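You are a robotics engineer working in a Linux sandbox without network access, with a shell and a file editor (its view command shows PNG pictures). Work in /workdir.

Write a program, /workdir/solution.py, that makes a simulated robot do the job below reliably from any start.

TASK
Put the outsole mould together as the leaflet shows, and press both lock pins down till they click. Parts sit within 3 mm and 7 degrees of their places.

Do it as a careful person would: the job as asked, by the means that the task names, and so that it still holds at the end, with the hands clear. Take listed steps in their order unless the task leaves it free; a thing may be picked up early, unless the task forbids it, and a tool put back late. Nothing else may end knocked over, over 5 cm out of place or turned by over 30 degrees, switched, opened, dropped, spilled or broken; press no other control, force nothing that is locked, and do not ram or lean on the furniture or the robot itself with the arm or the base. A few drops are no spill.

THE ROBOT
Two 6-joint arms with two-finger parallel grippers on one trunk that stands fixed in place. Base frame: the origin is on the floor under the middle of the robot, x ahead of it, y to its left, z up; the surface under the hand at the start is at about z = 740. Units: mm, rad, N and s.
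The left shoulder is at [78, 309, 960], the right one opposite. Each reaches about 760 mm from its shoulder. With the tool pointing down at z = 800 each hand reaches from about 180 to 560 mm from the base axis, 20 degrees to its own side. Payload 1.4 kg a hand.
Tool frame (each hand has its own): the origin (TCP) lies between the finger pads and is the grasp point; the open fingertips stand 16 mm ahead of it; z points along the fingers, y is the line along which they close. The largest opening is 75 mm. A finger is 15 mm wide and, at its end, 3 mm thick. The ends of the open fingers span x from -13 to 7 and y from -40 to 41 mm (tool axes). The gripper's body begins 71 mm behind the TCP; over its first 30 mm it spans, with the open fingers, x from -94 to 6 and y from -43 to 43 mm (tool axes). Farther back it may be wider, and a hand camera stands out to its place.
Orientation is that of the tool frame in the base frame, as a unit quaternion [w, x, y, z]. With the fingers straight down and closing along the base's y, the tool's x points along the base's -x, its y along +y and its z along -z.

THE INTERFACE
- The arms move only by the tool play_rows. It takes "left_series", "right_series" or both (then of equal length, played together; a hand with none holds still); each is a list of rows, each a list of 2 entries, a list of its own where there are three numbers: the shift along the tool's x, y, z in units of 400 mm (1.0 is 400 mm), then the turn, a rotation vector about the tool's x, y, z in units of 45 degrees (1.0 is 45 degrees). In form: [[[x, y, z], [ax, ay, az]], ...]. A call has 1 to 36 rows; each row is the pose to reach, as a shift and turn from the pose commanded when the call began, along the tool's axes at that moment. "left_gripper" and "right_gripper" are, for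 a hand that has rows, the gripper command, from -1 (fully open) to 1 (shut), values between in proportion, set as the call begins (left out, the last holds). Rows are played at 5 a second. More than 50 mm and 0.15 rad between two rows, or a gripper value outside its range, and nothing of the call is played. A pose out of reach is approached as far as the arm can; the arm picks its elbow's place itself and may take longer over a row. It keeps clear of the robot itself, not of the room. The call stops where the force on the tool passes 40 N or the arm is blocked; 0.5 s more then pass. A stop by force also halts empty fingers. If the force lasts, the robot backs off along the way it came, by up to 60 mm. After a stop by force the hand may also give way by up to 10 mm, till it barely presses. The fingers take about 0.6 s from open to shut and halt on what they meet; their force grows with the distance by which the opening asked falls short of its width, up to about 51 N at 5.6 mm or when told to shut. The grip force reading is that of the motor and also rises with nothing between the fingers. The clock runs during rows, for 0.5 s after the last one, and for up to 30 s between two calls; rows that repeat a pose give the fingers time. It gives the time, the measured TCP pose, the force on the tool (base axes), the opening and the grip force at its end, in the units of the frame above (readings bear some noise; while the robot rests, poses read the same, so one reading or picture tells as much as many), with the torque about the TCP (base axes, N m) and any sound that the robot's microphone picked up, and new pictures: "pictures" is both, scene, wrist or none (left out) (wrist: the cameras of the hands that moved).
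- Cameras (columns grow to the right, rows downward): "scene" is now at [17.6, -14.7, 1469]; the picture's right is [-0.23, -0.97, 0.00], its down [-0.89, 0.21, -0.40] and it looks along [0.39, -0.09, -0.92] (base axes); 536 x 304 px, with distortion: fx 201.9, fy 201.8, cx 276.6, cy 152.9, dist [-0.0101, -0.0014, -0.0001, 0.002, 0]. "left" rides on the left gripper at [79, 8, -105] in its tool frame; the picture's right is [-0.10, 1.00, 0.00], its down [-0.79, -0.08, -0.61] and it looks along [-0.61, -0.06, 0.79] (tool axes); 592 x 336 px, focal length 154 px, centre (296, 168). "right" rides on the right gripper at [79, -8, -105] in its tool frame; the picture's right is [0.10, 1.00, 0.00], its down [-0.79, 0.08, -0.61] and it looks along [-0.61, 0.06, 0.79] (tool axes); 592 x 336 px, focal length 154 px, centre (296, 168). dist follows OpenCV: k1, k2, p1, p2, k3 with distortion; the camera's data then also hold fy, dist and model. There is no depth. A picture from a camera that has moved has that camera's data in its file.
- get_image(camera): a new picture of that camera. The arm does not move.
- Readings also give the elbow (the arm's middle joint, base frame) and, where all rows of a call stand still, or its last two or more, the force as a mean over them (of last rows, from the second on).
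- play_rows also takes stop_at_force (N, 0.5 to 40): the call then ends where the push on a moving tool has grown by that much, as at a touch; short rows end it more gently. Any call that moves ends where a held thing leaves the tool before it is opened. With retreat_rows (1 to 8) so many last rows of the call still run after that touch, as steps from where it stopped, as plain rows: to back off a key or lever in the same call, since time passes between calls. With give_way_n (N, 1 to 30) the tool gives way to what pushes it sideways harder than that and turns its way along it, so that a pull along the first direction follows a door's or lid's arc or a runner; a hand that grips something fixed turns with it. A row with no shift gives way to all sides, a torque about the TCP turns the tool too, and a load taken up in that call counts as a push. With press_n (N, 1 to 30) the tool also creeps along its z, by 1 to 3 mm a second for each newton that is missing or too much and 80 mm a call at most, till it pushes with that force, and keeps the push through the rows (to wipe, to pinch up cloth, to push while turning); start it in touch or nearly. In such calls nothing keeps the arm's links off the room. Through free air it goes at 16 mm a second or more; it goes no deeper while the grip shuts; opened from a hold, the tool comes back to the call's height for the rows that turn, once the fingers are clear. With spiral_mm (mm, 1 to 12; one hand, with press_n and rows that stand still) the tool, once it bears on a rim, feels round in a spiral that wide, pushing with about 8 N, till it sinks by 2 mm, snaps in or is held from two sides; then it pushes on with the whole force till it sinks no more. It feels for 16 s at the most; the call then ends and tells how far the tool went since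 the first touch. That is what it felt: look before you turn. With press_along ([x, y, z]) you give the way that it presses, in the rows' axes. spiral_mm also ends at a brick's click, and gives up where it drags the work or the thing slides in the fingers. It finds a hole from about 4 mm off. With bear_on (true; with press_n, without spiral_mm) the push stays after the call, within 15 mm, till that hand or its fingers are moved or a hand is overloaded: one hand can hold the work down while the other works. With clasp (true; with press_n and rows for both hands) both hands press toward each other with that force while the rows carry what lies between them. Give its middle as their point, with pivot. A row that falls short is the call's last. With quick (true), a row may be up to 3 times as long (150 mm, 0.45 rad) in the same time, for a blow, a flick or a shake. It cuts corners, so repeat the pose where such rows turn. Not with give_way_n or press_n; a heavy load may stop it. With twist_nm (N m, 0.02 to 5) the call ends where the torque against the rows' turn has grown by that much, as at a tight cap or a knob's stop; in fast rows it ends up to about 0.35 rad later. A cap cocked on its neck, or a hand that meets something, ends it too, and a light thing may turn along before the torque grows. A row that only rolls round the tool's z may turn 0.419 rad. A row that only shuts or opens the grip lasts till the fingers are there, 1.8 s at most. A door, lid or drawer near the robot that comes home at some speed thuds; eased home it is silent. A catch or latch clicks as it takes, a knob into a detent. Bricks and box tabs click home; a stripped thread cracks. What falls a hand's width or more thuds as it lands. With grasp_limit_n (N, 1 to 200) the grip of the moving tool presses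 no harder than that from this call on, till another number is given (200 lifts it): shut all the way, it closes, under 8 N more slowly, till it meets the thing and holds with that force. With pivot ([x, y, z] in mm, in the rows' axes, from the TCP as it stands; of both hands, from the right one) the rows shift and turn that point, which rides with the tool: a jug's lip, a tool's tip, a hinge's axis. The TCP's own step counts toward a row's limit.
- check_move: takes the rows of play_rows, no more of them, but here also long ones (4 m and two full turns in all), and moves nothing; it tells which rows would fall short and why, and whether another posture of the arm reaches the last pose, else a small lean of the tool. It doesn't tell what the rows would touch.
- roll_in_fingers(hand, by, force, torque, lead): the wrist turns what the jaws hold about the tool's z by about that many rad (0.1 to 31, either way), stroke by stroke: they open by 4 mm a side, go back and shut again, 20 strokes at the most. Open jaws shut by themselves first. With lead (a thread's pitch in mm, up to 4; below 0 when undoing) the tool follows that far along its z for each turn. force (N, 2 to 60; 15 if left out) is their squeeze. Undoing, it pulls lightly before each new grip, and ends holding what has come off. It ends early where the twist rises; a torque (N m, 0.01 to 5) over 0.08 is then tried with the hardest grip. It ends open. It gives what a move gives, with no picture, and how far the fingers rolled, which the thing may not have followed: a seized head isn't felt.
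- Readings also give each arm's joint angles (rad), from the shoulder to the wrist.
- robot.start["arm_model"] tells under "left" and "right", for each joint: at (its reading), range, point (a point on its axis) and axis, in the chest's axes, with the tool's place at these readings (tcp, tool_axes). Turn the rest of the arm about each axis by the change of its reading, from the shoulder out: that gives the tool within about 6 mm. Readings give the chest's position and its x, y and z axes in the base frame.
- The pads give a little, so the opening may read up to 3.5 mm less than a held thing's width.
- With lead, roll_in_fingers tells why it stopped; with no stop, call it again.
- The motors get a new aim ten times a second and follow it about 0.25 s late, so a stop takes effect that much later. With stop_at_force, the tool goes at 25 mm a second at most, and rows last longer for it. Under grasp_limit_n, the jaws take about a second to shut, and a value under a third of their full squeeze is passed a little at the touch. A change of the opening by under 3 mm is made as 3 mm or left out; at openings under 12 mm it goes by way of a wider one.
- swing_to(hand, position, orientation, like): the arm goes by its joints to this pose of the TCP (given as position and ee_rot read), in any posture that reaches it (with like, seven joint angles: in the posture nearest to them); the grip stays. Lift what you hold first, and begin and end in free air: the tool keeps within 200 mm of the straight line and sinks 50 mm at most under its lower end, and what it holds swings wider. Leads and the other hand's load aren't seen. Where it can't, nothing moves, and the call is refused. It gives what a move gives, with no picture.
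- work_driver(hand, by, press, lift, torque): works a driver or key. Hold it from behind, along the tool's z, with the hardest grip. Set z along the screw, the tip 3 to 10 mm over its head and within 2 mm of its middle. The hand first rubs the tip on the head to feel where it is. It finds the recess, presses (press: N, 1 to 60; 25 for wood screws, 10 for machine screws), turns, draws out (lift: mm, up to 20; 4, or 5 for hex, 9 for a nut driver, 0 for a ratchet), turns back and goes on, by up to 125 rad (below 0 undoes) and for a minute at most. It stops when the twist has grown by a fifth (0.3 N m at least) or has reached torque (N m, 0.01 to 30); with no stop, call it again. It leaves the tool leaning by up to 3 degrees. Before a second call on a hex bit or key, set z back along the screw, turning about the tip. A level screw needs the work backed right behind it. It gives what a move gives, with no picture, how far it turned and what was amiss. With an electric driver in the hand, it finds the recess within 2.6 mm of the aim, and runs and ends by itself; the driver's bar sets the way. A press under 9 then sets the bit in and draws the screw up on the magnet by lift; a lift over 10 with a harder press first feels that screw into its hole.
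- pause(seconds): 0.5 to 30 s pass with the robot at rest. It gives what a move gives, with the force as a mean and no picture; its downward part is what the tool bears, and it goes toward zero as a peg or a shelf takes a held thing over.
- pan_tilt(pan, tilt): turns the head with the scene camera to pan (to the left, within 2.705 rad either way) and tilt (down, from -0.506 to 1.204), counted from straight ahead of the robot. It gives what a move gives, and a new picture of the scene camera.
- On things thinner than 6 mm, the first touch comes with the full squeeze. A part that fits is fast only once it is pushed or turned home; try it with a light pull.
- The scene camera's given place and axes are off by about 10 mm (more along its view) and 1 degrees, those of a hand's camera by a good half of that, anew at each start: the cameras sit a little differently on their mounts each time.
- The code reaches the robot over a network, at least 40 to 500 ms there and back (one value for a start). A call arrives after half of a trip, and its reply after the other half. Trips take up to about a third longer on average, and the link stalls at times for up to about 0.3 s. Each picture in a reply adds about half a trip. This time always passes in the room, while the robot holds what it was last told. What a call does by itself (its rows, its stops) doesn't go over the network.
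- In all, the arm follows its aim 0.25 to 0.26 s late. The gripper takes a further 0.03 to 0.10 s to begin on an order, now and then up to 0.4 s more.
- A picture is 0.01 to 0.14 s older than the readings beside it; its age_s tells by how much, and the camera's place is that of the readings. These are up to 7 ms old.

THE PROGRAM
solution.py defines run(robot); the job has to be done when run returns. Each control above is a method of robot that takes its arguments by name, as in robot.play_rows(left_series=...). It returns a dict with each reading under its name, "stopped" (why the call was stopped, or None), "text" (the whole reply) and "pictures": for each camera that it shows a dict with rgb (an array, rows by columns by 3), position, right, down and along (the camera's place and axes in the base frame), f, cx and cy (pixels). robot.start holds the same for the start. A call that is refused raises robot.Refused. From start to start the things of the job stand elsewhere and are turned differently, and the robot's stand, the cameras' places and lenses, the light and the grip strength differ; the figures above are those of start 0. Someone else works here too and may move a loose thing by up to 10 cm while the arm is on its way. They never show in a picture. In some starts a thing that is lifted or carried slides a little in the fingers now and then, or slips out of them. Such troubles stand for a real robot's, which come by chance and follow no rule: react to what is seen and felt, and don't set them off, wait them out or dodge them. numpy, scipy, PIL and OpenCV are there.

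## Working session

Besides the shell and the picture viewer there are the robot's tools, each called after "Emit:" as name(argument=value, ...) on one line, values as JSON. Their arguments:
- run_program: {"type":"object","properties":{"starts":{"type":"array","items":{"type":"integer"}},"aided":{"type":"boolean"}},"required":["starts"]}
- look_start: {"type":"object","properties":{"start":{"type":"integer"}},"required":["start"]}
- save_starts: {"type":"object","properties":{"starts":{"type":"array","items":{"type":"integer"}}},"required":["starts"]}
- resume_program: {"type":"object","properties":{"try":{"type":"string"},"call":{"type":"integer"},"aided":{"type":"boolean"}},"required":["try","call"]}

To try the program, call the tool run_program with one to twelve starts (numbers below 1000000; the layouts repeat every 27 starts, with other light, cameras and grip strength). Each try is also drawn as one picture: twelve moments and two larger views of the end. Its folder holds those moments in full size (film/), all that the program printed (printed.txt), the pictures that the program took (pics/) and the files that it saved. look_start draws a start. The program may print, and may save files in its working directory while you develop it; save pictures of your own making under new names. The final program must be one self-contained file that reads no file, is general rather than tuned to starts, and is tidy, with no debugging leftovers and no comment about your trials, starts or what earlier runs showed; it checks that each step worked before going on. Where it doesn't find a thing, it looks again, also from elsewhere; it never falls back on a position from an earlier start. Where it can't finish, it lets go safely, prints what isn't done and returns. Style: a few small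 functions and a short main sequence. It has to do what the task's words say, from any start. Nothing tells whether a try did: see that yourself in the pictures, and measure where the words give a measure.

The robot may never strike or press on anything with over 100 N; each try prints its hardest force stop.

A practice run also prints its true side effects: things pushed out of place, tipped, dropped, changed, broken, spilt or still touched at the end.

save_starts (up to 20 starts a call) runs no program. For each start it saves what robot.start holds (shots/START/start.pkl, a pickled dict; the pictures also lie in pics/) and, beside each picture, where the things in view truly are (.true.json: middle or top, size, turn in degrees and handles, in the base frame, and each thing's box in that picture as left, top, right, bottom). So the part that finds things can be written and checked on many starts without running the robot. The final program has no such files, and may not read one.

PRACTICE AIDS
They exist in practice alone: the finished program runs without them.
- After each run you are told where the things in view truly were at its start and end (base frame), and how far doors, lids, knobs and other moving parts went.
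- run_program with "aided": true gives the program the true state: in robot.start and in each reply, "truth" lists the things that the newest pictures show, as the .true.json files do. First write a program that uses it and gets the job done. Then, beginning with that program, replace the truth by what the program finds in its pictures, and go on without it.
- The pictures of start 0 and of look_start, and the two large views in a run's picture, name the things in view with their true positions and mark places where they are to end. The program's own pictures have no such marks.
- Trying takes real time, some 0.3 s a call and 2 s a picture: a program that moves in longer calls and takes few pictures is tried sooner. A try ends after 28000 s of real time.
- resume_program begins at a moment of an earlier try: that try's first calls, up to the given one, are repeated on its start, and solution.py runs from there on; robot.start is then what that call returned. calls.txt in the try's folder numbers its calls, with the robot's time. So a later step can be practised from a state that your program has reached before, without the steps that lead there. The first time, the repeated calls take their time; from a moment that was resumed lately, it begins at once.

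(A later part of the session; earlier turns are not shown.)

```bash
cd /workdir && cat src/30_vision.py src/40_filter.py
```

```text
# ---------------------------------------------------------------- pictures

FINGER_RIDGE = np.array([(6.9, 3.05, 14), (7, 7.4, -11), (7.3, 23.7, -50)])
FINGER_BACK = np.array([(-12.8, 0.92, 13), (-42.6, 0.92, -34)])
FINGER_END = np.array([(6.9, 0.9, 16.1), (6.9, 1.8, 16.1)])
GREYS = ('pale', 'paper', 'steel')


def finger_points(points, width, side):
    return (np.asarray(points, float) + (0, width / 2, 0)) * (1, side, 1)


def ramp(values, low, high):
    return np.clip((values - low) / (high - low), 0, 1).astype(np.float32)


def sampled(image, pixels):
    pixels = np.float32(pixels)
    return cv2.remap(image, pixels[..., 0], pixels[..., 1], cv2.INTER_CUBIC, borderMode=cv2.BORDER_REPLICATE)


class View:
    """A picture from a hand's camera, with its colours judged against the table's."""

    def __init__(self, arm, picture):
        self.arm, self.focal = arm, picture['f']
        self.centre = np.array([picture['cx'], picture['cy']]) - 0.5
        self.rgb = cv2.GaussianBlur(np.float32(picture['rgb']), (0, 0), 0.6)
        self.size = np.array(self.rgb.shape[1::-1])
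        self.place()
        logs = np.log(self.rgb + 6)
        colour = np.dstack([logs[..., 0] - logs[..., 1], logs[..., 1] - logs[..., 2], logs[..., 1]])
        warm, yellow, light = np.moveaxis(colour - self.table_colour(colour), -1, 0)
        lit = ramp(light, -2.0, -1.4)
        self.tones = {
            'green': ramp(-warm, 0.15, 0.45),
            'pale': ramp(-yellow - warm, 0.08, 0.25) * ramp(warm, -0.4, -0.25) * lit,
            'paper': ramp(-yellow - warm, 0.04, 0.12) * ramp(light, -0.5, -0.25),
            'steel': ramp(-yellow - warm, 0, 0.2) * ramp(warm, -0.4, -0.25),
            'yellow': ramp(yellow, 0.15, 0.5) * ramp(yellow - warm, 0, 0.25),
            'brown': ramp(warm + yellow, 0.08, 0.24) * ramp(warm, 0.03, 0.1) * ramp(yellow - warm, -0.6, -0.3) * lit,
            'copper': ramp(warm, 0.25, 0.45),
            'red': ramp(warm - yellow, 0.4, 0.9),
            'dark': 1 - ramp(light, -1.3, -0.6)}

    def place(self):
        """Takes over the filter's present idea of the camera's pose."""
        self.tool, self.mount = self.arm.tool(), self.arm.mount()
        self.camera = self.tool @ self.mount
        mask = np.zeros(self.size[::-1], np.uint8)
        corners = [self.pixels(moved(self.tool, finger_points(
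            [*FINGER_END, *FINGER_RIDGE, (9, 24, -72), (-55, 0, -56), *FINGER_BACK[::-1]], self.arm.width, side)))
            for side in (-1, 1)]
        body = self.pixels(moved(self.tool, [(7, -52, -56), (7, 52, -56), (25, 62, -95), (25, -62, -95)]))
        for polygon in corners + [body]:
            cv2.fillPoly(mask, [np.int32(np.round(polygon))], 1)
        self.open = cv2.dilate(mask, np.ones((5, 5), np.uint8)) == 0

    def table_colour(self, colour):
        """The commonest colour where the table should be; its hue is kept from picture to picture."""
        rows, columns = np.mgrid[4:self.size[1]:6, 4:self.size[0]:6]
        spots = self.on_level(np.dstack([columns, rows]), 0)
        seen = colour[rows, columns][self.open[rows, columns] & (np.abs(spots[..., 0] + 80) < 450)
                                     & (np.abs(spots[..., 1] + 40) < 190)]
        hue = self.arm.table_hue
        if hue is None:
            hue = np.median(seen[seen[:, 2] > np.percentile(seen[:, 2], 40), :2], 0)
        alike = seen[norm(seen[:, :2] - hue, axis=1) < 0.08]
        if len(alike) > 150:
            self.arm.table_hue = np.median(alike[:, :2], 0)
            self.arm.table_light = np.percentile(alike[:, 2], 65)
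        return np.float32([*self.arm.table_hue, self.arm.table_light])

    def pixels(self, points):
        local = moved(inverse(self.camera), points)
        return local[..., :2] / np.maximum(local[..., 2:], 1) * self.focal + self.centre

    def on_level(self, pixels, height):
        """Where the rays through the pixels meet the level plane at this height."""
        rays = np.concatenate([(pixels - self.centre) / self.focal, np.ones_like(pixels[..., :1])], -1)
        rays = rays @ self.camera[:3, :3].T
        return self.camera[:3, 3] + rays * (height - self.camera[2, 3]) / np.minimum(rays[..., 2:], -0.01)

    def inside(self, pixels):
        return ((pixels > 3) & (pixels < self.size - 4)).all(-1)

    def shows(self, points):
        """Which points lie in the picture and are not behind the gripper."""
        pixels = self.pixels(points)
        shown = self.inside(pixels)
        shown[shown] = self.open[tuple(np.int32(np.round(pixels[shown])).T[::-1])]
        return shown

    def edge_offsets(self, pixels, normals, tone, spread):
        """How far along each normal the likeliest edge lies, and how clear it is (0 to 1).

        tone is the colour expected on the inner side, or None for an edge of any colours.
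        """
        reach = min(2.5 * spread.max() + 1, 16)
        steps = np.arange(-reach - 2, reach + 2.01, 0.5)
        lines = pixels[:, None] + normals[:, None] * steps[:, None]
        colours = sampled(self.rgb, lines)
        rise = norm(colours[:, 2:] - colours[:, :-2], axis=2)
        level = (norm(colours[:, :-6], axis=2) + norm(colours[:, 6:], axis=2)) / 2 + 30
        before, here, after = rise[:, 1:-3], rise[:, 2:-2], rise[:, 3:-1]
        clear = ramp(here / level, 0.02, 0.08 if tone == 'steel' else 0.16) * (here >= before) * (here > after)
        if tone:
            tones = sampled(self.tones[tone], lines)
            clear = clear * ramp(tones[:, :-6] - tones[:, 6:], -0.05 if tone in GREYS else 0.05, 0.3)
        steps = steps[3:-3]
        best = (clear * np.sqrt(here) * np.exp(-0.5 * (steps / spread[:, None]) ** 2)).argmax(1)
        before, here, after, clear = (a[np.arange(len(best)), best] for a in (before, here, after, clear))
        fine = 0.25 * (before - after) / np.minimum(before - 2 * here + after, -1e-6)
        return steps[best] + np.clip(fine, -0.5, 0.5), clear * (np.abs(steps[best]) < 2.5 * spread + 1)

    def plan_view(self, tone, middle, radius, height, step, known):
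        """A tone on a level square seen from above: 1 where it is, -1 where not, 0 where unseen or known."""
        marks = 2 * self.tones[tone] - 1
        for thing in known:
            corners = moved(thing.where(), thing.corners)
            corners = corners[moved(inverse(self.camera), corners)[:, 2] > 15]
            if len(corners) and (tone in GREYS or thing.prisms[0].tone not in GREYS):
                hull = cv2.convexHull(np.int32(np.round(self.pixels(corners))))
                cv2.fillPoly(marks, [hull], 0)
                cv2.polylines(marks, [hull], True, 0, 4)
        offsets = np.arange(-round(radius / step), round(radius / step) + 1) * step
        points = np.stack(np.broadcast_arrays(middle[0] + offsets, middle[1] + offsets[:, None], height), -1)
        return sampled(marks, self.pixels(points)) * self.shows(points)

    def shadow(self, points, height):
        """Where the points appear in a plan view at this height."""
        eye = self.camera[:3, 3]
        return (eye + (points - eye) * (height - eye[2]) / np.minimum(points[:, 2:] - eye[2], -5))[:, :2]

    def stencil(self, prism, where, spot, radius, step):
        """Weights that add up to 1 over a plan view about the spot in which just this prism stands out."""
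        side = 2 * round(radius / step) + 1
        mask = np.zeros((side, side), np.uint8)

        def cells(loop, z):
            flat = self.shadow(moved(where, np.c_[loop, np.full(len(loop), z)]), spot[2])
            return np.int32(np.round(((flat - spot[:2]) / step + side // 2) * 16))

        loops = [cells(prism.outline, prism.top)]
        if prism.shows == 'silhouette':
            loops = [cv2.convexHull(np.vstack(loops + [cells(prism.outline, prism.bottom)]))]
        elif prism.bottom == 0:
            loops += [cells(hole, prism.top) for hole in prism.holes]
        cv2.fillPoly(mask, loops, 1, shift=4)
        brush = cv2.getStructuringElement(cv2.MORPH_ELLIPSE, (7, 7))
        outer, inner = cv2.dilate(mask, brush) - mask, mask - cv2.erode(mask, brush, iterations=2)
        return np.float32(inner / max(inner.sum(), 1) - outer / max(outer.sum(), 1)) / 2

    def search(self, name, guess, spot, radius, turns, known=()):
        """The best match for each turn of a guess about a spot, shifted within a radius; best first."""
        prisms = [prism for prism in SHAPES[name] if prism.tone]
        corners = moved(guess, corner_points(prisms))
        spot = np.array([*spot[:2], moved(guess, UP * prisms[0].top)[2]])
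        margin = norm(self.shadow(corners, spot[2]) - spot[:2], axis=1).max() * 1.1 + 12
        step = 2.0 if margin > 120 else 1.0
        margin = round(min(margin, 220) / step) * step
        views = [self.plan_view(prism.tone, spot, radius + margin, spot[2], step, known) for prism in prisms]
        found = []
        for turn in turns:
            where = pose(spot, rot_z(turn)) @ pose(-spot) @ guess
            scores = sum(share * cv2.matchTemplate(view, self.stencil(prism, where, spot, margin, step), cv2.TM_CCORR)
                         for share, prism, view in zip((1,) if len(prisms) == 1 else (0.7, 0.3), prisms, views))
            _, score, _, cell = cv2.minMaxLoc(scores)
            found.append((score, pose([*(np.array(cell) - len(scores) // 2) * step, 0]) @ where))
        return sorted(found, key=lambda match: -match[0])

    def blobs(self, tone, known):
        """Area and middle of the patches of a tone on the table that the known things do not explain."""
        plan = np.uint8(self.plan_view(tone, (0, 0), 500, 8, 2, known) > 0.1)
        _, _, stats, middles = cv2.connectedComponentsWithStats(plan)
        return [(4 * area, middle) for area, middle in zip(stats[1:, 4], 2 * middles[1:] - 500)
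                if area > 10 and abs(middle[1]) < 275]


# ---------------------------------------------------------------- what is where

ARM_ERRORS = {
    'stand': np.array([100, 100, 2.5, 0.15 * DEG, 0.15 * DEG, 1 * DEG]),
    'offset': np.array([1.5, 2, 2, 2.5, 2.5, 2.5]) * DEG,
    'sag': np.array([0, 0.08, 0.15, 0.4, 0.4, 0.4]) * DEG,
    'play': np.array([0.05, 0.03, 0.03, 0.05, 0.05, 0.05]) * DEG,
    'lash': np.array([0, 0, 0, 0.08, 0.08, 0.08]) * DEG,
    'wobble': np.array([0.1, 0.08, 0.08, 0.15, 0.15, 0.15]) * DEG,
    'mount': np.array([6, 6, 8, 0.5 * DEG, 0.5 * DEG, 0.5 * DEG])}
USUAL_ERRORS = {
    'sag': np.array([0, 0.02, 0.04, 0.35, 0.45, 0.3]) * DEG,
    'play': np.array([-0.15, -0.02, 0, -0.03, -0.04, -0.03]) * DEG,
    'lash': np.array([0, 0, 0, 0.09, 0.08, 0.08]) * DEG}
TABLE_HEIGHT = 740


class ArmModel:
    """Where an arm's tool and camera truly are, given its joint readings."""

    def __init__(self, name, reading):
        self.name, self.side = name, 1 if name == 'left' else -1
        self.shoulder = pose((60, 300 * self.side, 960))
        self.stand = pose((0, -520, -TABLE_HEIGHT), rot_z(90 * DEG)) @ self.shoulder
        self.errors = {key: np.zeros(6) + USUAL_ERRORS.get(key, 0) for key in ARM_ERRORS}
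        self.table_hue = self.table_light = self.angles = self.load = None
        self.direction, self.travel = np.zeros(6), np.zeros(6)
        self.read(reading)

    def read(self, reading):
        j, mirror = reading[self.name + '_joint angles'], -self.side
        angles = np.array([mirror * j[0], j[1], j[3] - 90 * DEG, j[4], mirror * (90 * DEG - j[5]), mirror * j[6]])
        if self.angles is not None:
            self.direction = np.clip(self.direction + (angles - self.angles) / (0.2 * DEG), -1, 1)
            self.travel += np.abs(angles - self.angles)
        self.angles, self.width = angles, reading[self.name + '_width']

    def causes(self, angles):
        """What each kind of joint error is proportional to."""
        load = gravity_torques(angles)
        return {'offset': 1, 'sag': load, 'play': self.direction, 'lash': np.tanh(load / 0.08), 'wobble': 1}

    def bias(self, angles):
        return sum(self.errors[key] * cause for key, cause in self.causes(angles).items())

    def root(self):
        return nudged(self.stand, self.errors['stand'])

    def tool(self, angles=None):
        angles = self.angles if angles is None else angles
        return self.root() @ chain(angles + self.bias(angles))[0]

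    def mount(self):
        along, right = np.array([-0.609, -0.06 * self.side, 0.791]), np.array([-0.098 * self.side, 0.995, 0])
        axes = Rotation.from_matrix(np.c_[right, np.cross(along, right), along]).as_matrix()
        return nudged(pose((79.3, 7.8 * self.side, -105.4), axes), self.errors['mount'])


class Thing:
    """A part on the table or in the mould; while it is held, its pose is counted from the tool."""

    def __init__(self, name, where):
        self.name, self.prisms, self.pose, self.holder = name, SHAPES[name], where, None
        self.corners = corner_points(self.prisms)
        self.middle = (self.corners.max(0) + self.corners.min(0)) / 2
        self.extent = self.corners.max(0) - self.middle

    def where(self):
        return self.holder.tool() @ self.pose if self.holder else self.pose


class World:
    """A Kalman filter over the arms' errors and the things' poses, fed with edges in pictures."""

    def __init__(self, arms):
        self.arms, self.things, self.slots, self.covariance = arms, [], {}, np.zeros((0, 0))
        for arm in arms:
            for key, spread in ARM_ERRORS.items():
                self.doubt((arm, key), spread)
        self.base = self.add('base', pose(), np.zeros(6))

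    def doubt(self, key, spread, afresh=False):
        """Adds uncertainty to an entry of the filter, or starts the entry afresh."""
        if key not in self.slots:
            self.slots[key] = slice(len(self.covariance), len(self.covariance) + len(spread))
            self.covariance = np.pad(self.covariance, (0, len(spread)))
        slot = self.slots[key]
        if afresh:
            self.covariance[slot, :] = self.covariance[:, slot] = 0
        self.covariance[slot, slot] += np.diag(np.square(spread)) if np.ndim(spread) == 1 else spread @ spread.T

    def add(self, name, where, spread):
        self.things.append(Thing(name, where))
        self.doubt(self.things[-1], spread)
        return self.things[-1]

    def remove(self, thing):
        gone = self.slots.pop(thing)
        self.things.remove(thing)
        self.covariance = np.delete(np.delete(self.covariance, gone, 0), gone, 1)
        self.slots = {key: slice(6 * k, 6 * k + 6) for k, key in enumerate(self.slots)}

    def shift(self, change):
        for key, slot in self.slots.items():
            if isinstance(key, Thing):
                key.pose = nudged(key.pose, change[slot]) if change[slot].any() else key.pose
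            else:
                key[0].errors[key[1]] += change[slot]

    def age(self, arm):
        """Lets the arm's wobble drift by as much as its joints have moved."""
        kept = np.exp(-0.06 - arm.travel.sum() / 2 - arm.travel / (0.05, 0.4, 0.4, 0.4, 0.2, 0.2))
        slot = self.slots[arm, 'wobble']
        self.covariance[slot, :] *= kept[:, None]
        self.covariance[:, slot] *= kept
        arm.errors['wobble'] *= kept
        self.doubt((arm, 'wobble'), ARM_ERRORS['wobble'] * np.sqrt(1 - kept ** 2))
        arm.travel = np.zeros(6)

    def tool_rates(self, arm):
        """The tool's twist for each entry of the filter."""
        rates, root = np.zeros((6, len(self.covariance))), arm.root()
        joints = np.kron(np.eye(2), root[:3, :3]) @ jacobian(arm.angles + arm.bias(arm.angles))
        for key, cause in arm.causes(arm.angles).items():
            rates[:, self.slots[arm, key]] = joints * cause
        rates[:, self.slots[arm, 'stand']] = carried_twist(root, arm.tool())
        return rates

    def hand_over(self, thing, arm):
        """Counts a thing's pose from this arm's tool from now on, or from the mould if arm is None."""
        tool, where, slot = (arm or thing.holder).tool(), thing.where(), self.slots[thing]
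        rates = carried_twist(tool, where) @ self.tool_rates(arm or thing.holder)
        turn, change = np.kron(np.eye(2), tool[:3, :3]), np.eye(len(self.covariance))
        change[slot] = turn.T @ (change[slot] - rates) if arm else turn @ change[slot] + rates
        self.covariance = change @ self.covariance @ change.T
        (arm or thing.holder).load = thing if arm else None
        thing.holder, thing.pose = arm, inverse(tool) @ where if arm else where

    def visible_edges(self, view, thing):
        """Rows of point, direction and outer side for the thing's edges in view, and their tones."""
        where, eye = thing.where(), view.camera[:3, 3]
        rows, tones = [np.zeros((0, 9))], []
        for prism in thing.prisms:
            if prism.tone:
                edges = prism.edges(moved(inverse(where), eye))
                rows.append(edges[:, :9])
                tones += ['' if hole else prism.tone for hole in edges[:, 9]]
        rows = np.vstack(rows).reshape(-1, 3, 3) @ where[:3, :3].T
        rows[:, 0] += where[:3, 3]
        seen = view.shows(rows[:, 0])
        for other in self.things:
            back = inverse(other.where())
            if other is thing or self.may_hide(other, rows[seen, 0], eye):
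                for prism in other.prisms:
                    seen[seen] = ~prism.hides(moved(back, rows[seen, 0]), moved(back, eye))
        return rows[seen], np.array(tones, str)[seen]

    @staticmethod
    def may_hide(thing, points, eye):
        middle = moved(thing.where(), thing.middle)
        return (norm(np.cross(unit(points - eye), middle - eye), axis=1) < norm(thing.extent)).any()

    @staticmethod
    def finger_edges(view):
        rows = []
        for side in (-1, 1):
            for line, outward in ((FINGER_RIDGE, (0.3, side, 0.5)), (FINGER_BACK, (-1, -side, 0.5)),
                                  (FINGER_END, (1, 0, 1))):
                line = finger_points(line, view.arm.width, side)
                for a, b in zip(line, line[1:]):
                    count = int(norm(b - a) / 6) + 3
                    rows += [(a + (b - a) * (k + 0.5) / count, unit(b - a), outward) for k in range(count)]
        rows = np.array(rows) @ view.tool[:3, :3].T
        rows[:, 0] += view.tool[:3, 3]
        return rows, np.full(len(rows), 'dark')

    def edge_rates(self, view, thing, rows):
        """Each edge's pixel and normal, and how far it moves for each entry of the filter."""
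        points, along, outward = rows.transpose(1, 0, 2)
        arm, axes, rays = view.arm, view.camera[:3, :3], points - view.camera[:3, 3]
        planes = np.cross(along, rays)
        planes *= np.sign((planes * outward).sum(1))[:, None] / norm(planes @ axes[:, :2], axis=1)[:, None]
        pixels, normals = view.pixels(points), planes @ axes[:, :2]
        gain = planes * view.focal / (rays @ axes[:, 2:])

        def about(frame, local):
            rates = np.hstack([gain, np.cross(points - frame[:3, 3], gain)])
            return rates @ np.kron(np.eye(2), view.tool[:3, :3]) if local else rates

        held = thing is None or thing.holder is arm
        rates = np.zeros((len(points), len(self.covariance)))
        if not held:
            rates -= about(view.tool, False) @ self.tool_rates(arm)
        if thing is not None:
            rates[:, self.slots[thing]] += about(thing.where(), held)
        rates[:, self.slots[arm, 'mount']] -= about(view.camera, True)
        return pixels, normals, rates

    def measure(self, view, thing, covariance, narrowing):
        """Looks for a thing's edges near their expected places; None stands for the fingers."""
        rows, tones = self.visible_edges(view, thing) if thing else self.finger_edges(view)
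        pixels, normals, rates = self.edge_rates(view, thing, rows)
        spread = np.clip(np.sqrt(np.abs((rates @ covariance * rates).sum(1))) * narrowing, 0.9, 6)
        offsets, clear = np.zeros((2, len(rows)))
        for tone in set(tones):
            k = tones == tone
            offsets[k], clear[k] = view.edge_offsets(pixels[k], normals[k], tone, spread[k])
        return rates, normals, offsets, clear, spread

    def observe(self, view, things, hint=None, least=-1):
        """Fits the things to the picture and tells for each what share of its edges was found (-1: unseen).

        hint is an entry of the filter and a change to it from which the fit begins.
        The fit is taken back if the first thing's share is under least.
        """
        prior, total = self.covariance, np.zeros(len(self.covariance))
        if hint:
            total[self.slots[hint[0]]] = hint[1]
            self.shift(total)
            view.place()
        for narrowing in (1.3, 0.7, 0.35, 0.15, 0):
            measured = [self.measure(view, thing, prior, narrowing) for thing in things]
            step = np.zeros(len(prior))
            for round_ in range(3):
                weight, pull = np.zeros_like(prior), np.zeros(len(prior))
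                for rates, normals, offsets, clear, spread in measured:
                    misfit = (offsets - rates @ step) / (spread * (1.5, 0.8, 0.6)[round_])
                    shares = clear / (1 + misfit ** 2) / spread * min(2, 120 / (len(clear) + 1))
                    both = np.c_[rates, normals, np.ones(len(clear)), offsets]
                    sums = both.T @ (both * shares[:, None])
                    own = slice(len(prior), -1)
                    sums -= sums[:, own] @ np.linalg.solve(sums[own, own] + np.diag([40, 40, 6]), sums[own])
                    weight += sums[:len(prior), :len(prior)]
                    pull += sums[:len(prior), -1]
                posterior = np.linalg.solve(np.eye(len(prior)) + prior @ weight, prior)
                step = posterior @ (pull + weight @ total) - total
            self.shift(step)
            total += step
            view.place()
        shares = [float((clear * (np.abs(offsets - rates @ step) < 1)).mean()) if len(clear) > 5 else -1
                  for rates, _, offsets, clear, _ in measured]
        if shares[0] >= least:
            self.covariance = (posterior + posterior.T) / 2
        else:
            self.shift(-total)
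            view.place()
        return shares

    def find_fingers(self, view):
        """Learns how the camera sits on its mount from where the fingers stand in the picture."""
        rows, _ = self.finger_edges(view)
        _, normals, _ = self.edge_rates(view, None, rows)
        shifts = np.mgrid[-18:19:2, -18:19:2, -22:23:2].reshape(3, -1).T
        pixels = view.pixels(rows[:, 0] - (shifts @ view.tool[:3, :3].T)[:, None])
        light = np.log(view.rgb[..., 1] + 10)
        contrast = np.clip(sampled(light, pixels + 2.5 * normals) - sampled(light, pixels - 2.5 * normals), -0.5, 0.5)
        hint = (view.arm, 'mount'), np.r_[shifts[contrast.sum(1).argmax()], 0, 0, 0]
        return self.observe(view, [None], hint)[0]

    def find_base(self, view):
        """Ties the arm to the mould by the base in the picture; tells whether it was found."""
        found = view.search('base', pose(), (0, 0), 160, np.arange(-12, 13, 3) * DEG)[0][1]
        root = view.arm.root()
        hint = (view.arm, 'stand'), twist_between(root, inverse(found) @ root)
        return self.observe(view, [self.base], hint, least=0.55)[0] >= 0.55
```

```bash
cd /workdir && cat src/50_arm.py
```

```text
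# ---------------------------------------------------------------- moving an arm

STICKING = np.array([4, 16, 13, 10, 7, 5]) / 1000
STIFFNESS = np.array([80, 80, 80, 10, 10, 10]) * 1000
LEVERS = np.array([450, 450, 350, 240, 170, 100])
OPEN = 75


class Arm(ArmModel):
    """Moves an arm in its joints' terms, leading each joint by what its friction holds back."""

    def __init__(self, robot, name):
        super().__init__(name, robot.start)
        self.robot, self.aim = robot, self.angles
        self.leads = np.array([-STICKING, STICKING])
        self.rest = np.array([0.6 * self.side, 0, 0.3, 1.2, 0, 0])

    def solve(self, tools):
        """The joint readings at which the tool truly has these poses."""
        angles = joint_angles(inverse(self.root()) @ tools)
        return angles - self.bias(angles if angles.ndim == 1 else self.angles)

    def nearest(self, tool):
        return np.clip(self.solve(tool), JOINT_LOW + 0.03, JOINT_HIGH - 0.03)

    def strain(self, tools):
        """How awkward these poses are for the arm; infinite where they are out of reach."""
        angles = self.solve(tools)
        room = np.minimum(angles - JOINT_LOW, JOINT_HIGH - angles)
        cost = (0.1 / np.maximum(room, 0.01)).sum(-1) + 0.7 * np.square(angles[..., 4:]).sum(-1)
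        return np.where(room.min(-1) > 0.07, cost, np.inf)

    def play(self, aims, width=None, **options):
        """Plays rows through these joint aims."""
        aims = [aim for start, end in zip([self.aim, *aims], aims) for aim in self.sweep(start, end)]
        while len(aims) > 36:
            self.play(aims[:36], width)
            aims = aims[36:]
        start = inverse(chain(self.aim)[0])
        steps = [start @ chain(aim)[0] for aim in aims]
        options[self.name + '_series'] = [[list(step[:3, 3] / 400), list(rotation_vector(step[:3, :3]) / (45 * DEG))]
                                          for step in steps]
        if width is not None:
            options[self.name + '_gripper'] = float(np.clip(1 - 2 * width / OPEN, -1, 1))
        reply = self.robot.play_rows(**options)
        self.aim = np.array(aims[-1])
        self.read(reply)
        if reply['stopped'] or norm(chain(self.aim)[0][:3, 3] - chain(self.angles)[0][:3, 3]) > 150:
            self.settle_aim()
            raise Trouble(f"the {self.name} arm was stopped: {reply['stopped']}")
        return reply

    def settle_aim(self):
        """Makes the pose at which the arm stands its commanded pose."""
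        tool = self.shoulder @ chain(self.angles)[0]
        turn = np.roll(Rotation.from_matrix(tool[:3, :3]).as_quat(), 1)
        self.aim = self.angles
        self.read(self.robot.swing_to(hand=self.name, position=list(tool[:3, 3]), orientation=list(turn)))

    def sweep(self, start, end, step=35):
        """Joint aims that lead evenly from start to end."""
        poses = [chain(angles)[0] for angles in np.linspace(start, end, 5)]
        twists = np.array([twist_between(a, b) for a, b in zip(poses, poses[1:])])
        count = 4 * max(norm(twists[:, :3], axis=1).max() / step, norm(twists[:, 3:], axis=1).max() / 0.12)
        return list(np.linspace(start, end, int(count) + 2)[1:])

    def line(self, start, end, step):
        """Joint aims that keep the tool on the straight line between two poses."""
        twist = twist_between(start, end)
        count = int(max(norm(twist[:3]) / step, norm(twist[3:]) / 0.07)) + 1
        return [self.nearest(nudged(start, twist * (k + 1) / count)) for k in range(count)]

    def led(self, path):
        """The aims that lead each joint along a path by what its friction holds back, and the share of each lead."""
        low, high = self.leads
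        share, aims = np.clip((self.aim - self.angles - low) / (high - low), 0, 1), []
        for last, angles in zip([self.angles, *path], path):
            share = np.clip(share + (angles - last) * LEVERS, 0, 1)
            aims.append(angles + low + share * (high - low))
        return aims, share

    def follow(self, path, width=None):
        """Moves along a path through free air and learns the leads from what is missing at its end."""
        aims, share = self.led(path + path[-1:])
        self.play(aims, width)
        self.leads += 0.3 * np.clip(path[-1] - self.angles, -0.01, 0.01) * [share == 0, share == 1]
        self.leads[1] = np.maximum(self.leads[1], self.leads[0] + 0.003)

    def glide(self, tool, step=8):
        self.follow(self.line(self.tool(), tool, step))

    def urge(self, point, steps):
        """Goes through steps of (tool pose, force, rows), loading the joints so that a point of the tool pushes thus."""
        path, loads, start, before = [], [], self.tool(), np.zeros(3)
        for tool, force, rows in steps:
            for share in np.arange(1, rows + 1) / rows:
                path.append(self.nearest(nudged(start, twist_between(start, tool) * share)))
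                push, hand = (before + (force - before) * share) @ self.root()[:3, :3], chain(path[-1])[0]
                loads.append(np.r_[push, np.cross(hand[:3, :3] @ point, push)] @ jacobian(path[-1]) / STIFFNESS)
            start, before = tool, force
        return self.play(list(np.add(self.led(path)[0], loads)))

    def grip(self, width, **options):
        return self.play([self.aim] * 5, width, **options)


# ---------------------------------------------------------------- keeping clear of things

@functools.lru_cache(maxsize=None)
def gripper_points(width):
    """Rows of a point on the hand, in the tool's frame, and the room that it needs."""
    points = []
    for z in (16, 13, 9, 4, -3, -11, -22, -34, -45, -56):
        back = np.interp(z, (-56, -34, 13, 16), (-55, -42.6, -12.8, -8))
        thick = np.interp(z, (-50, -11, 14), (24, 7.4, 3.1))
        room = np.interp(z, (-56, 13), (6, 1))
        for x in np.linspace(back, 7, int((7 - back) / 8) + 2):
            points += [(x, side * (width / 2 + y), z, room) for side in (-1, 1) for y in (0, thick)]
    points += [(x, y, z, 8) for x in np.linspace(-94, 6, 8) for y in np.linspace(-43, 43, 7) for z in (-71, -101)]
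    points += [(x, y, -105, 24) for x in (25, 50, 79) for y in (-14, 14)]
    return np.array(points + [(-44, 0, -135, 50), (-44, 0, -175, 60)])


def clearance(points, room, things):
    """The least spare room between these points and the table or any of the things."""
    least = (points[..., 2] - room).min()
    room = np.broadcast_to(room, points.shape[:-1])
    for thing in things:
        local = moved(inverse(thing.pose), points)
        near = (np.abs(local - thing.middle) < thing.extent + room[..., None] + 25).all(-1)
        if near.any():
            least = min(least, *((prism.distance(local[near]) - room[near]).min() for prism in thing.prisms))
    return least


def hand_clearance(tools, widths, things):
    points = np.vstack([gripper_points(round(width)) for width in widths])
    return clearance(np.array([moved(tool, points[:, :3]) for tool in tools]), points[:, 3], things)
```

```bash
cd /workdir && cat src/60_cell.py
```

```text
# ---------------------------------------------------------------- looking and finding

LOOSE = {'green': ['heel', 'arch', 'ball', 'toe'], 'pale': ['frame', 'lid'], 'brown': ['rack', 'filler'],
         'yellow': ['stamp'], 'red': ['lock pin', 'lock pin']}
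SURVEY = [(-300, -80), (-400, -170), (-380, 100), (-200, 110), (-100, -170),
          (220, -140), (380, -50), (280, 110), (60, 90)]
ON_TABLE = np.array([3, 3, 0.2, 0.003, 0.003, 0.08])


class Cell(World):
    """The robot at the table: it travels, looks and finds the parts."""

    def __init__(self, robot):
        super().__init__([Arm(robot, 'right'), Arm(robot, 'left')])
        self.arm, self.eyes, self.leads = self.arms[0], [], []
        self.missing = [name for names in LOOSE.values() for name in names]
        self.add('next workplace', pose((-645, 0, 0)), np.zeros(6))

    def named(self, name):
        return [thing for thing in self.things if thing.name == name]

    def standing(self, but=None):
        return [thing for thing in self.things if not thing.holder and thing is not but]

    def path_clearance(self, arm, path, width):
        tools = [arm.root() @ chain(angles + arm.bias(arm.angles))[0] for angles in path]
        least = min(hand_clearance(tools, {width, arm.width}, self.standing()), min(tool[2, 3] for tool in tools) - 50)
        if arm.load:
            points = np.array([moved(tool @ arm.load.pose, arm.load.corners[::3]) for tool in tools])
            least = min(least, clearance(points, np.array(3), self.standing()))
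        return least

    def travel(self, arm, tool, width=None):
        """Goes up, across and down to a pose, no higher than is needed to keep clear of everything."""
        if arm is not self.arm:
            self.park(self.arm)
            self.arm = arm
        start, routes = arm.tool(), []
        for height, pull in itertools.product((0, 20, 45, 75, 110, 150), (0, 0.3, 0.7)):
            level = max(start[2, 3], tool[2, 3]) + height
            above = [raised(end, level - end[2, 3]) for end in (start, tool)]
            first, last = (arm.nearest(end) for end in above)
            middle = (first + last) / 2
            middle[1:4] += pull * (arm.rest - middle)[1:4]
            path = [first] + arm.sweep(first, middle, 12) + arm.sweep(middle, last, 12)
            routes.append((self.path_clearance(arm, path, width or arm.width), above, first, middle, last))
            if routes[-1][0] > 12:
                break
        room, above, first, middle, last = max(routes, key=lambda route: route[0])
        if room < 0:
            raise Trouble(f'the {arm.name} hand has no free way')
        arm.follow([*arm.line(start, above[0], 20), *arm.sweep(first, middle), *arm.sweep(middle, last), last,
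                    *arm.line(above[1], tool, 15)], width)

    def park(self, arm):
        if norm(arm.angles - arm.rest) > 0.1:
            self.travel(arm, arm.tool(arm.rest))

    def picture(self, arm):
        reply = arm.play([arm.aim], pictures='wrist')
        self.age(arm)
        return View(arm, reply['pictures'][arm.name])

    def look(self, arm, view=None):
        """Takes a picture and fits to it all that is known and near."""
        view = view or self.picture(arm)
        things = [thing for thing in self.things if thing.prisms[0].tone
                  and norm(thing.where()[:3, 3] - view.camera[:3, 3]) < 300 + 2 * thing.extent[0]]
        view.shares = dict.fromkeys(self.things, -1)
        if things:
            view.shares.update(zip(things, self.observe(view, things)))
        return view

    def look_at(self, point, distance, arms=None):
        """Looks at a point from the best place near this distance, and not from where it did lately."""
        point, options = np.array(point, float), []
        for arm in arms or self.arms:
            outward = math.atan2(*(point - arm.root()[:3, 3])[1::-1])
            for turn, pitch, farther in itertools.product((0, -25, 25, -55, 55), range(-30, 51, 10), (0, 40, 100, 180)):
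                axes = hand_axes(outward + turn * DEG, pitch * DEG)
                eye = point - axes @ (-0.29, 0, 0.956) * (distance + farther)
                tool = pose(eye - axes @ (79, 0, -105), axes)
                again = sum(norm(eye - before) < 60 and norm(point - aim) < 30 for before, aim in self.eyes[-12:])
                cost = farther / 50 + ((pitch + 10) / 35) ** 2 + (arm is not self.arm) + 2 * again
                options.append((cost + arm.strain(tool), arm, tool, eye))
        for cost, arm, tool, eye in sorted(options, key=lambda option: option[0]):
            hidden = any(prism.hides(moved(inverse(thing.pose), [point]), moved(inverse(thing.pose), eye))[0]
                         for thing in self.standing() for prism in thing.prisms
                         if prism.distance(moved(inverse(thing.pose), [point]))[0] > 0)
            if cost < np.inf and not hidden and hand_clearance([tool], {OPEN}, self.standing()) > 12:
                self.eyes.append((eye, point))
                self.travel(arm, tool, OPEN)
                return self.look(arm)
        raise Trouble('no hand can look there')

    def find_mould(self, arm):
        """Finds the fixed base and learns the arm's errors from a few views of it."""
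        for aside in (0, 60, -60):
            self.travel(arm, pose((-40 * arm.side + aside, -100, 240), hand_axes((90 - 15 * arm.side) * DEG, 15 * DEG)))
            view = self.picture(arm)
            if self.find_fingers(view) > 0.5 and self.find_base(view):
                break
        else:
            raise Trouble(f'the {arm.name} camera does not find the base')
        views = []
        for x, y, z, yaw, pitch in ((20, -100, 190, 15, 40), (100, -70, 150, -15, 20), (110, -130, 130, 55, 25),
                                    (40, -110, 120, 0, 30)):
            tool = pose((-arm.side * x, y, z), hand_axes((90 - arm.side * yaw) * DEG, pitch * DEG))
            if arm.strain(tool) < np.inf:
                self.travel(arm, tool)
                views.append(self.picture(arm))
                self.observe(views[-1], [self.base, None])
        return views

    def find_leaflet(self, views):
        turns = np.arange(-24, 25, 2) * DEG
        matches = [view.search('leaflet foot', pose((0, 160, 0)), (0, 160), 130, turns, [self.base])[0] for view in views]
        score, foot = max(matches, key=lambda match: match[0])
        if score < 0.25:
            raise Trouble('the leaflet is not to be seen')
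        self.add('leaflet', foot @ pose(axes=rot_x(75 * DEG)), np.zeros(6))

    def recognise(self, view, names, spot, radius, fallen=False):
        """Adds to the known things the one of these names that fits best near the spot, if any does."""
        guesses = []
        for name in set(names):
            for rest in rests(name)[:1 + fallen]:
                turns = [0] if name in ROUND and rest[2, 2] > 0.5 else np.arange(0, 360, 5) * DEG
                matches = view.search(name, pose((*spot[:2], 0)) @ rest, spot, radius, turns, self.standing())
                for _ in range(2 if len(turns) > 1 else 1):
                    score, where = matches[0]
                    guesses.append((score, name, where))
                    matches = [match for match in matches if norm(twist_between(where, match[1])[3:]) > 0.6]
        fits = []
        for score, name, where in sorted(guesses, key=lambda guess: -guess[0])[:5]:
            thing = self.add(name, where, ON_TABLE)
            fits.append((min(score, 0.7) + self.observe(view, [thing], least=2)[0], name, where))
            self.remove(thing)
        quality, name, where = max(fits, key=lambda fit: fit[0])
        if quality > 1.05:
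            thing = self.add(name, where, ON_TABLE)
            self.observe(view, [thing])
            return thing

    def stock_rack(self, view, rack):
        """Expects the small parts in the rack's seats, turning it the way that the bush shows."""
        def seat(where, name, x):
            return where @ pose((x, 0, RACK_TOP - (20 if name == 'guide pin' else 7)))

        def bush_score(where):
            guess = seat(where, 'bush', *RACK_SEATS['bush'])
            return view.search('bush', guess, guess[:3, 3], 6, [0])[0][0]

        rack.pose = max((rack.pose, rack.pose @ pose(axes=rot_z(math.pi))), key=bush_score)
        for name, seats in RACK_SEATS.items():
            for x in seats:
                self.add(name, seat(rack.pose, name, x), np.array([2, 2, 0.5, 0.01, 0.01, 0]))

    def follow_blobs(self, view, aim=None):
        """Recognises the missing things that are near enough in this view, and notes the rest for a closer look."""
        for tone, kinds in LOOSE.items():
            for area, spot in sorted(view.blobs(tone, self.standing()), key=lambda blob: -blob[0]):
                names = [name for name in self.missing if name in kinds
                         and 0.25 < area / cv2.contourArea(np.float32(SHAPES[name][0].outline)) < 12]
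                explained = any(prism.distance(moved(inverse(thing.pose), [(*spot, 8)]))[0] < 8
                                for thing in self.standing() for prism in thing.prisms)
                if not names or explained:
                    continue
                large = area > 2500 and tone != 'green'
                near = norm((*spot, 0) - view.camera[:3, 3]) < (380 if large else 230)
                thing = None
                if near or aim is not None and norm(spot - aim) < 25:
                    thing = self.recognise(view, names, spot, 60 if large else 16)
                if thing:
                    self.missing.remove(thing.name)
                    if thing.name == 'rack':
                        self.stock_rack(view, thing)
                elif all(norm(spot - lead['spot']) > 25 for lead in self.leads):
                    self.leads.append({'spot': spot, 'names': names, 'distance': 300 if large else 160, 'looks': 0})

    def survey(self):
        """Looks over the table until no part is missing, twice if need be."""
        self.leads, spots = [], SURVEY * 2
        while self.missing:
            leads = [lead for lead in self.leads if lead['looks'] < 2 and set(lead['names']) & set(self.missing)
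                     and (lead['distance'] > 200 or 'rack' not in self.missing)
                     and all(norm(lead['spot'] - moved(thing.pose, thing.middle)[:2]) > 25 for thing in self.standing())]
            if leads:
                lead = min(leads, key=lambda lead: 1000 * lead['looks'] + norm(lead['spot'] - self.arm.tool()[:2, 3]))
                lead['looks'] += 1
                spot, distance = lead['spot'], lead['distance']
            elif spots:
                spot, distance = np.array(spots.pop(0)), 280
            else:
                raise Trouble('not found: ' + ', '.join(self.missing))
            try:
                self.follow_blobs(self.look_at((*spot, 12), distance), spot)
            except Trouble:
                continue
```

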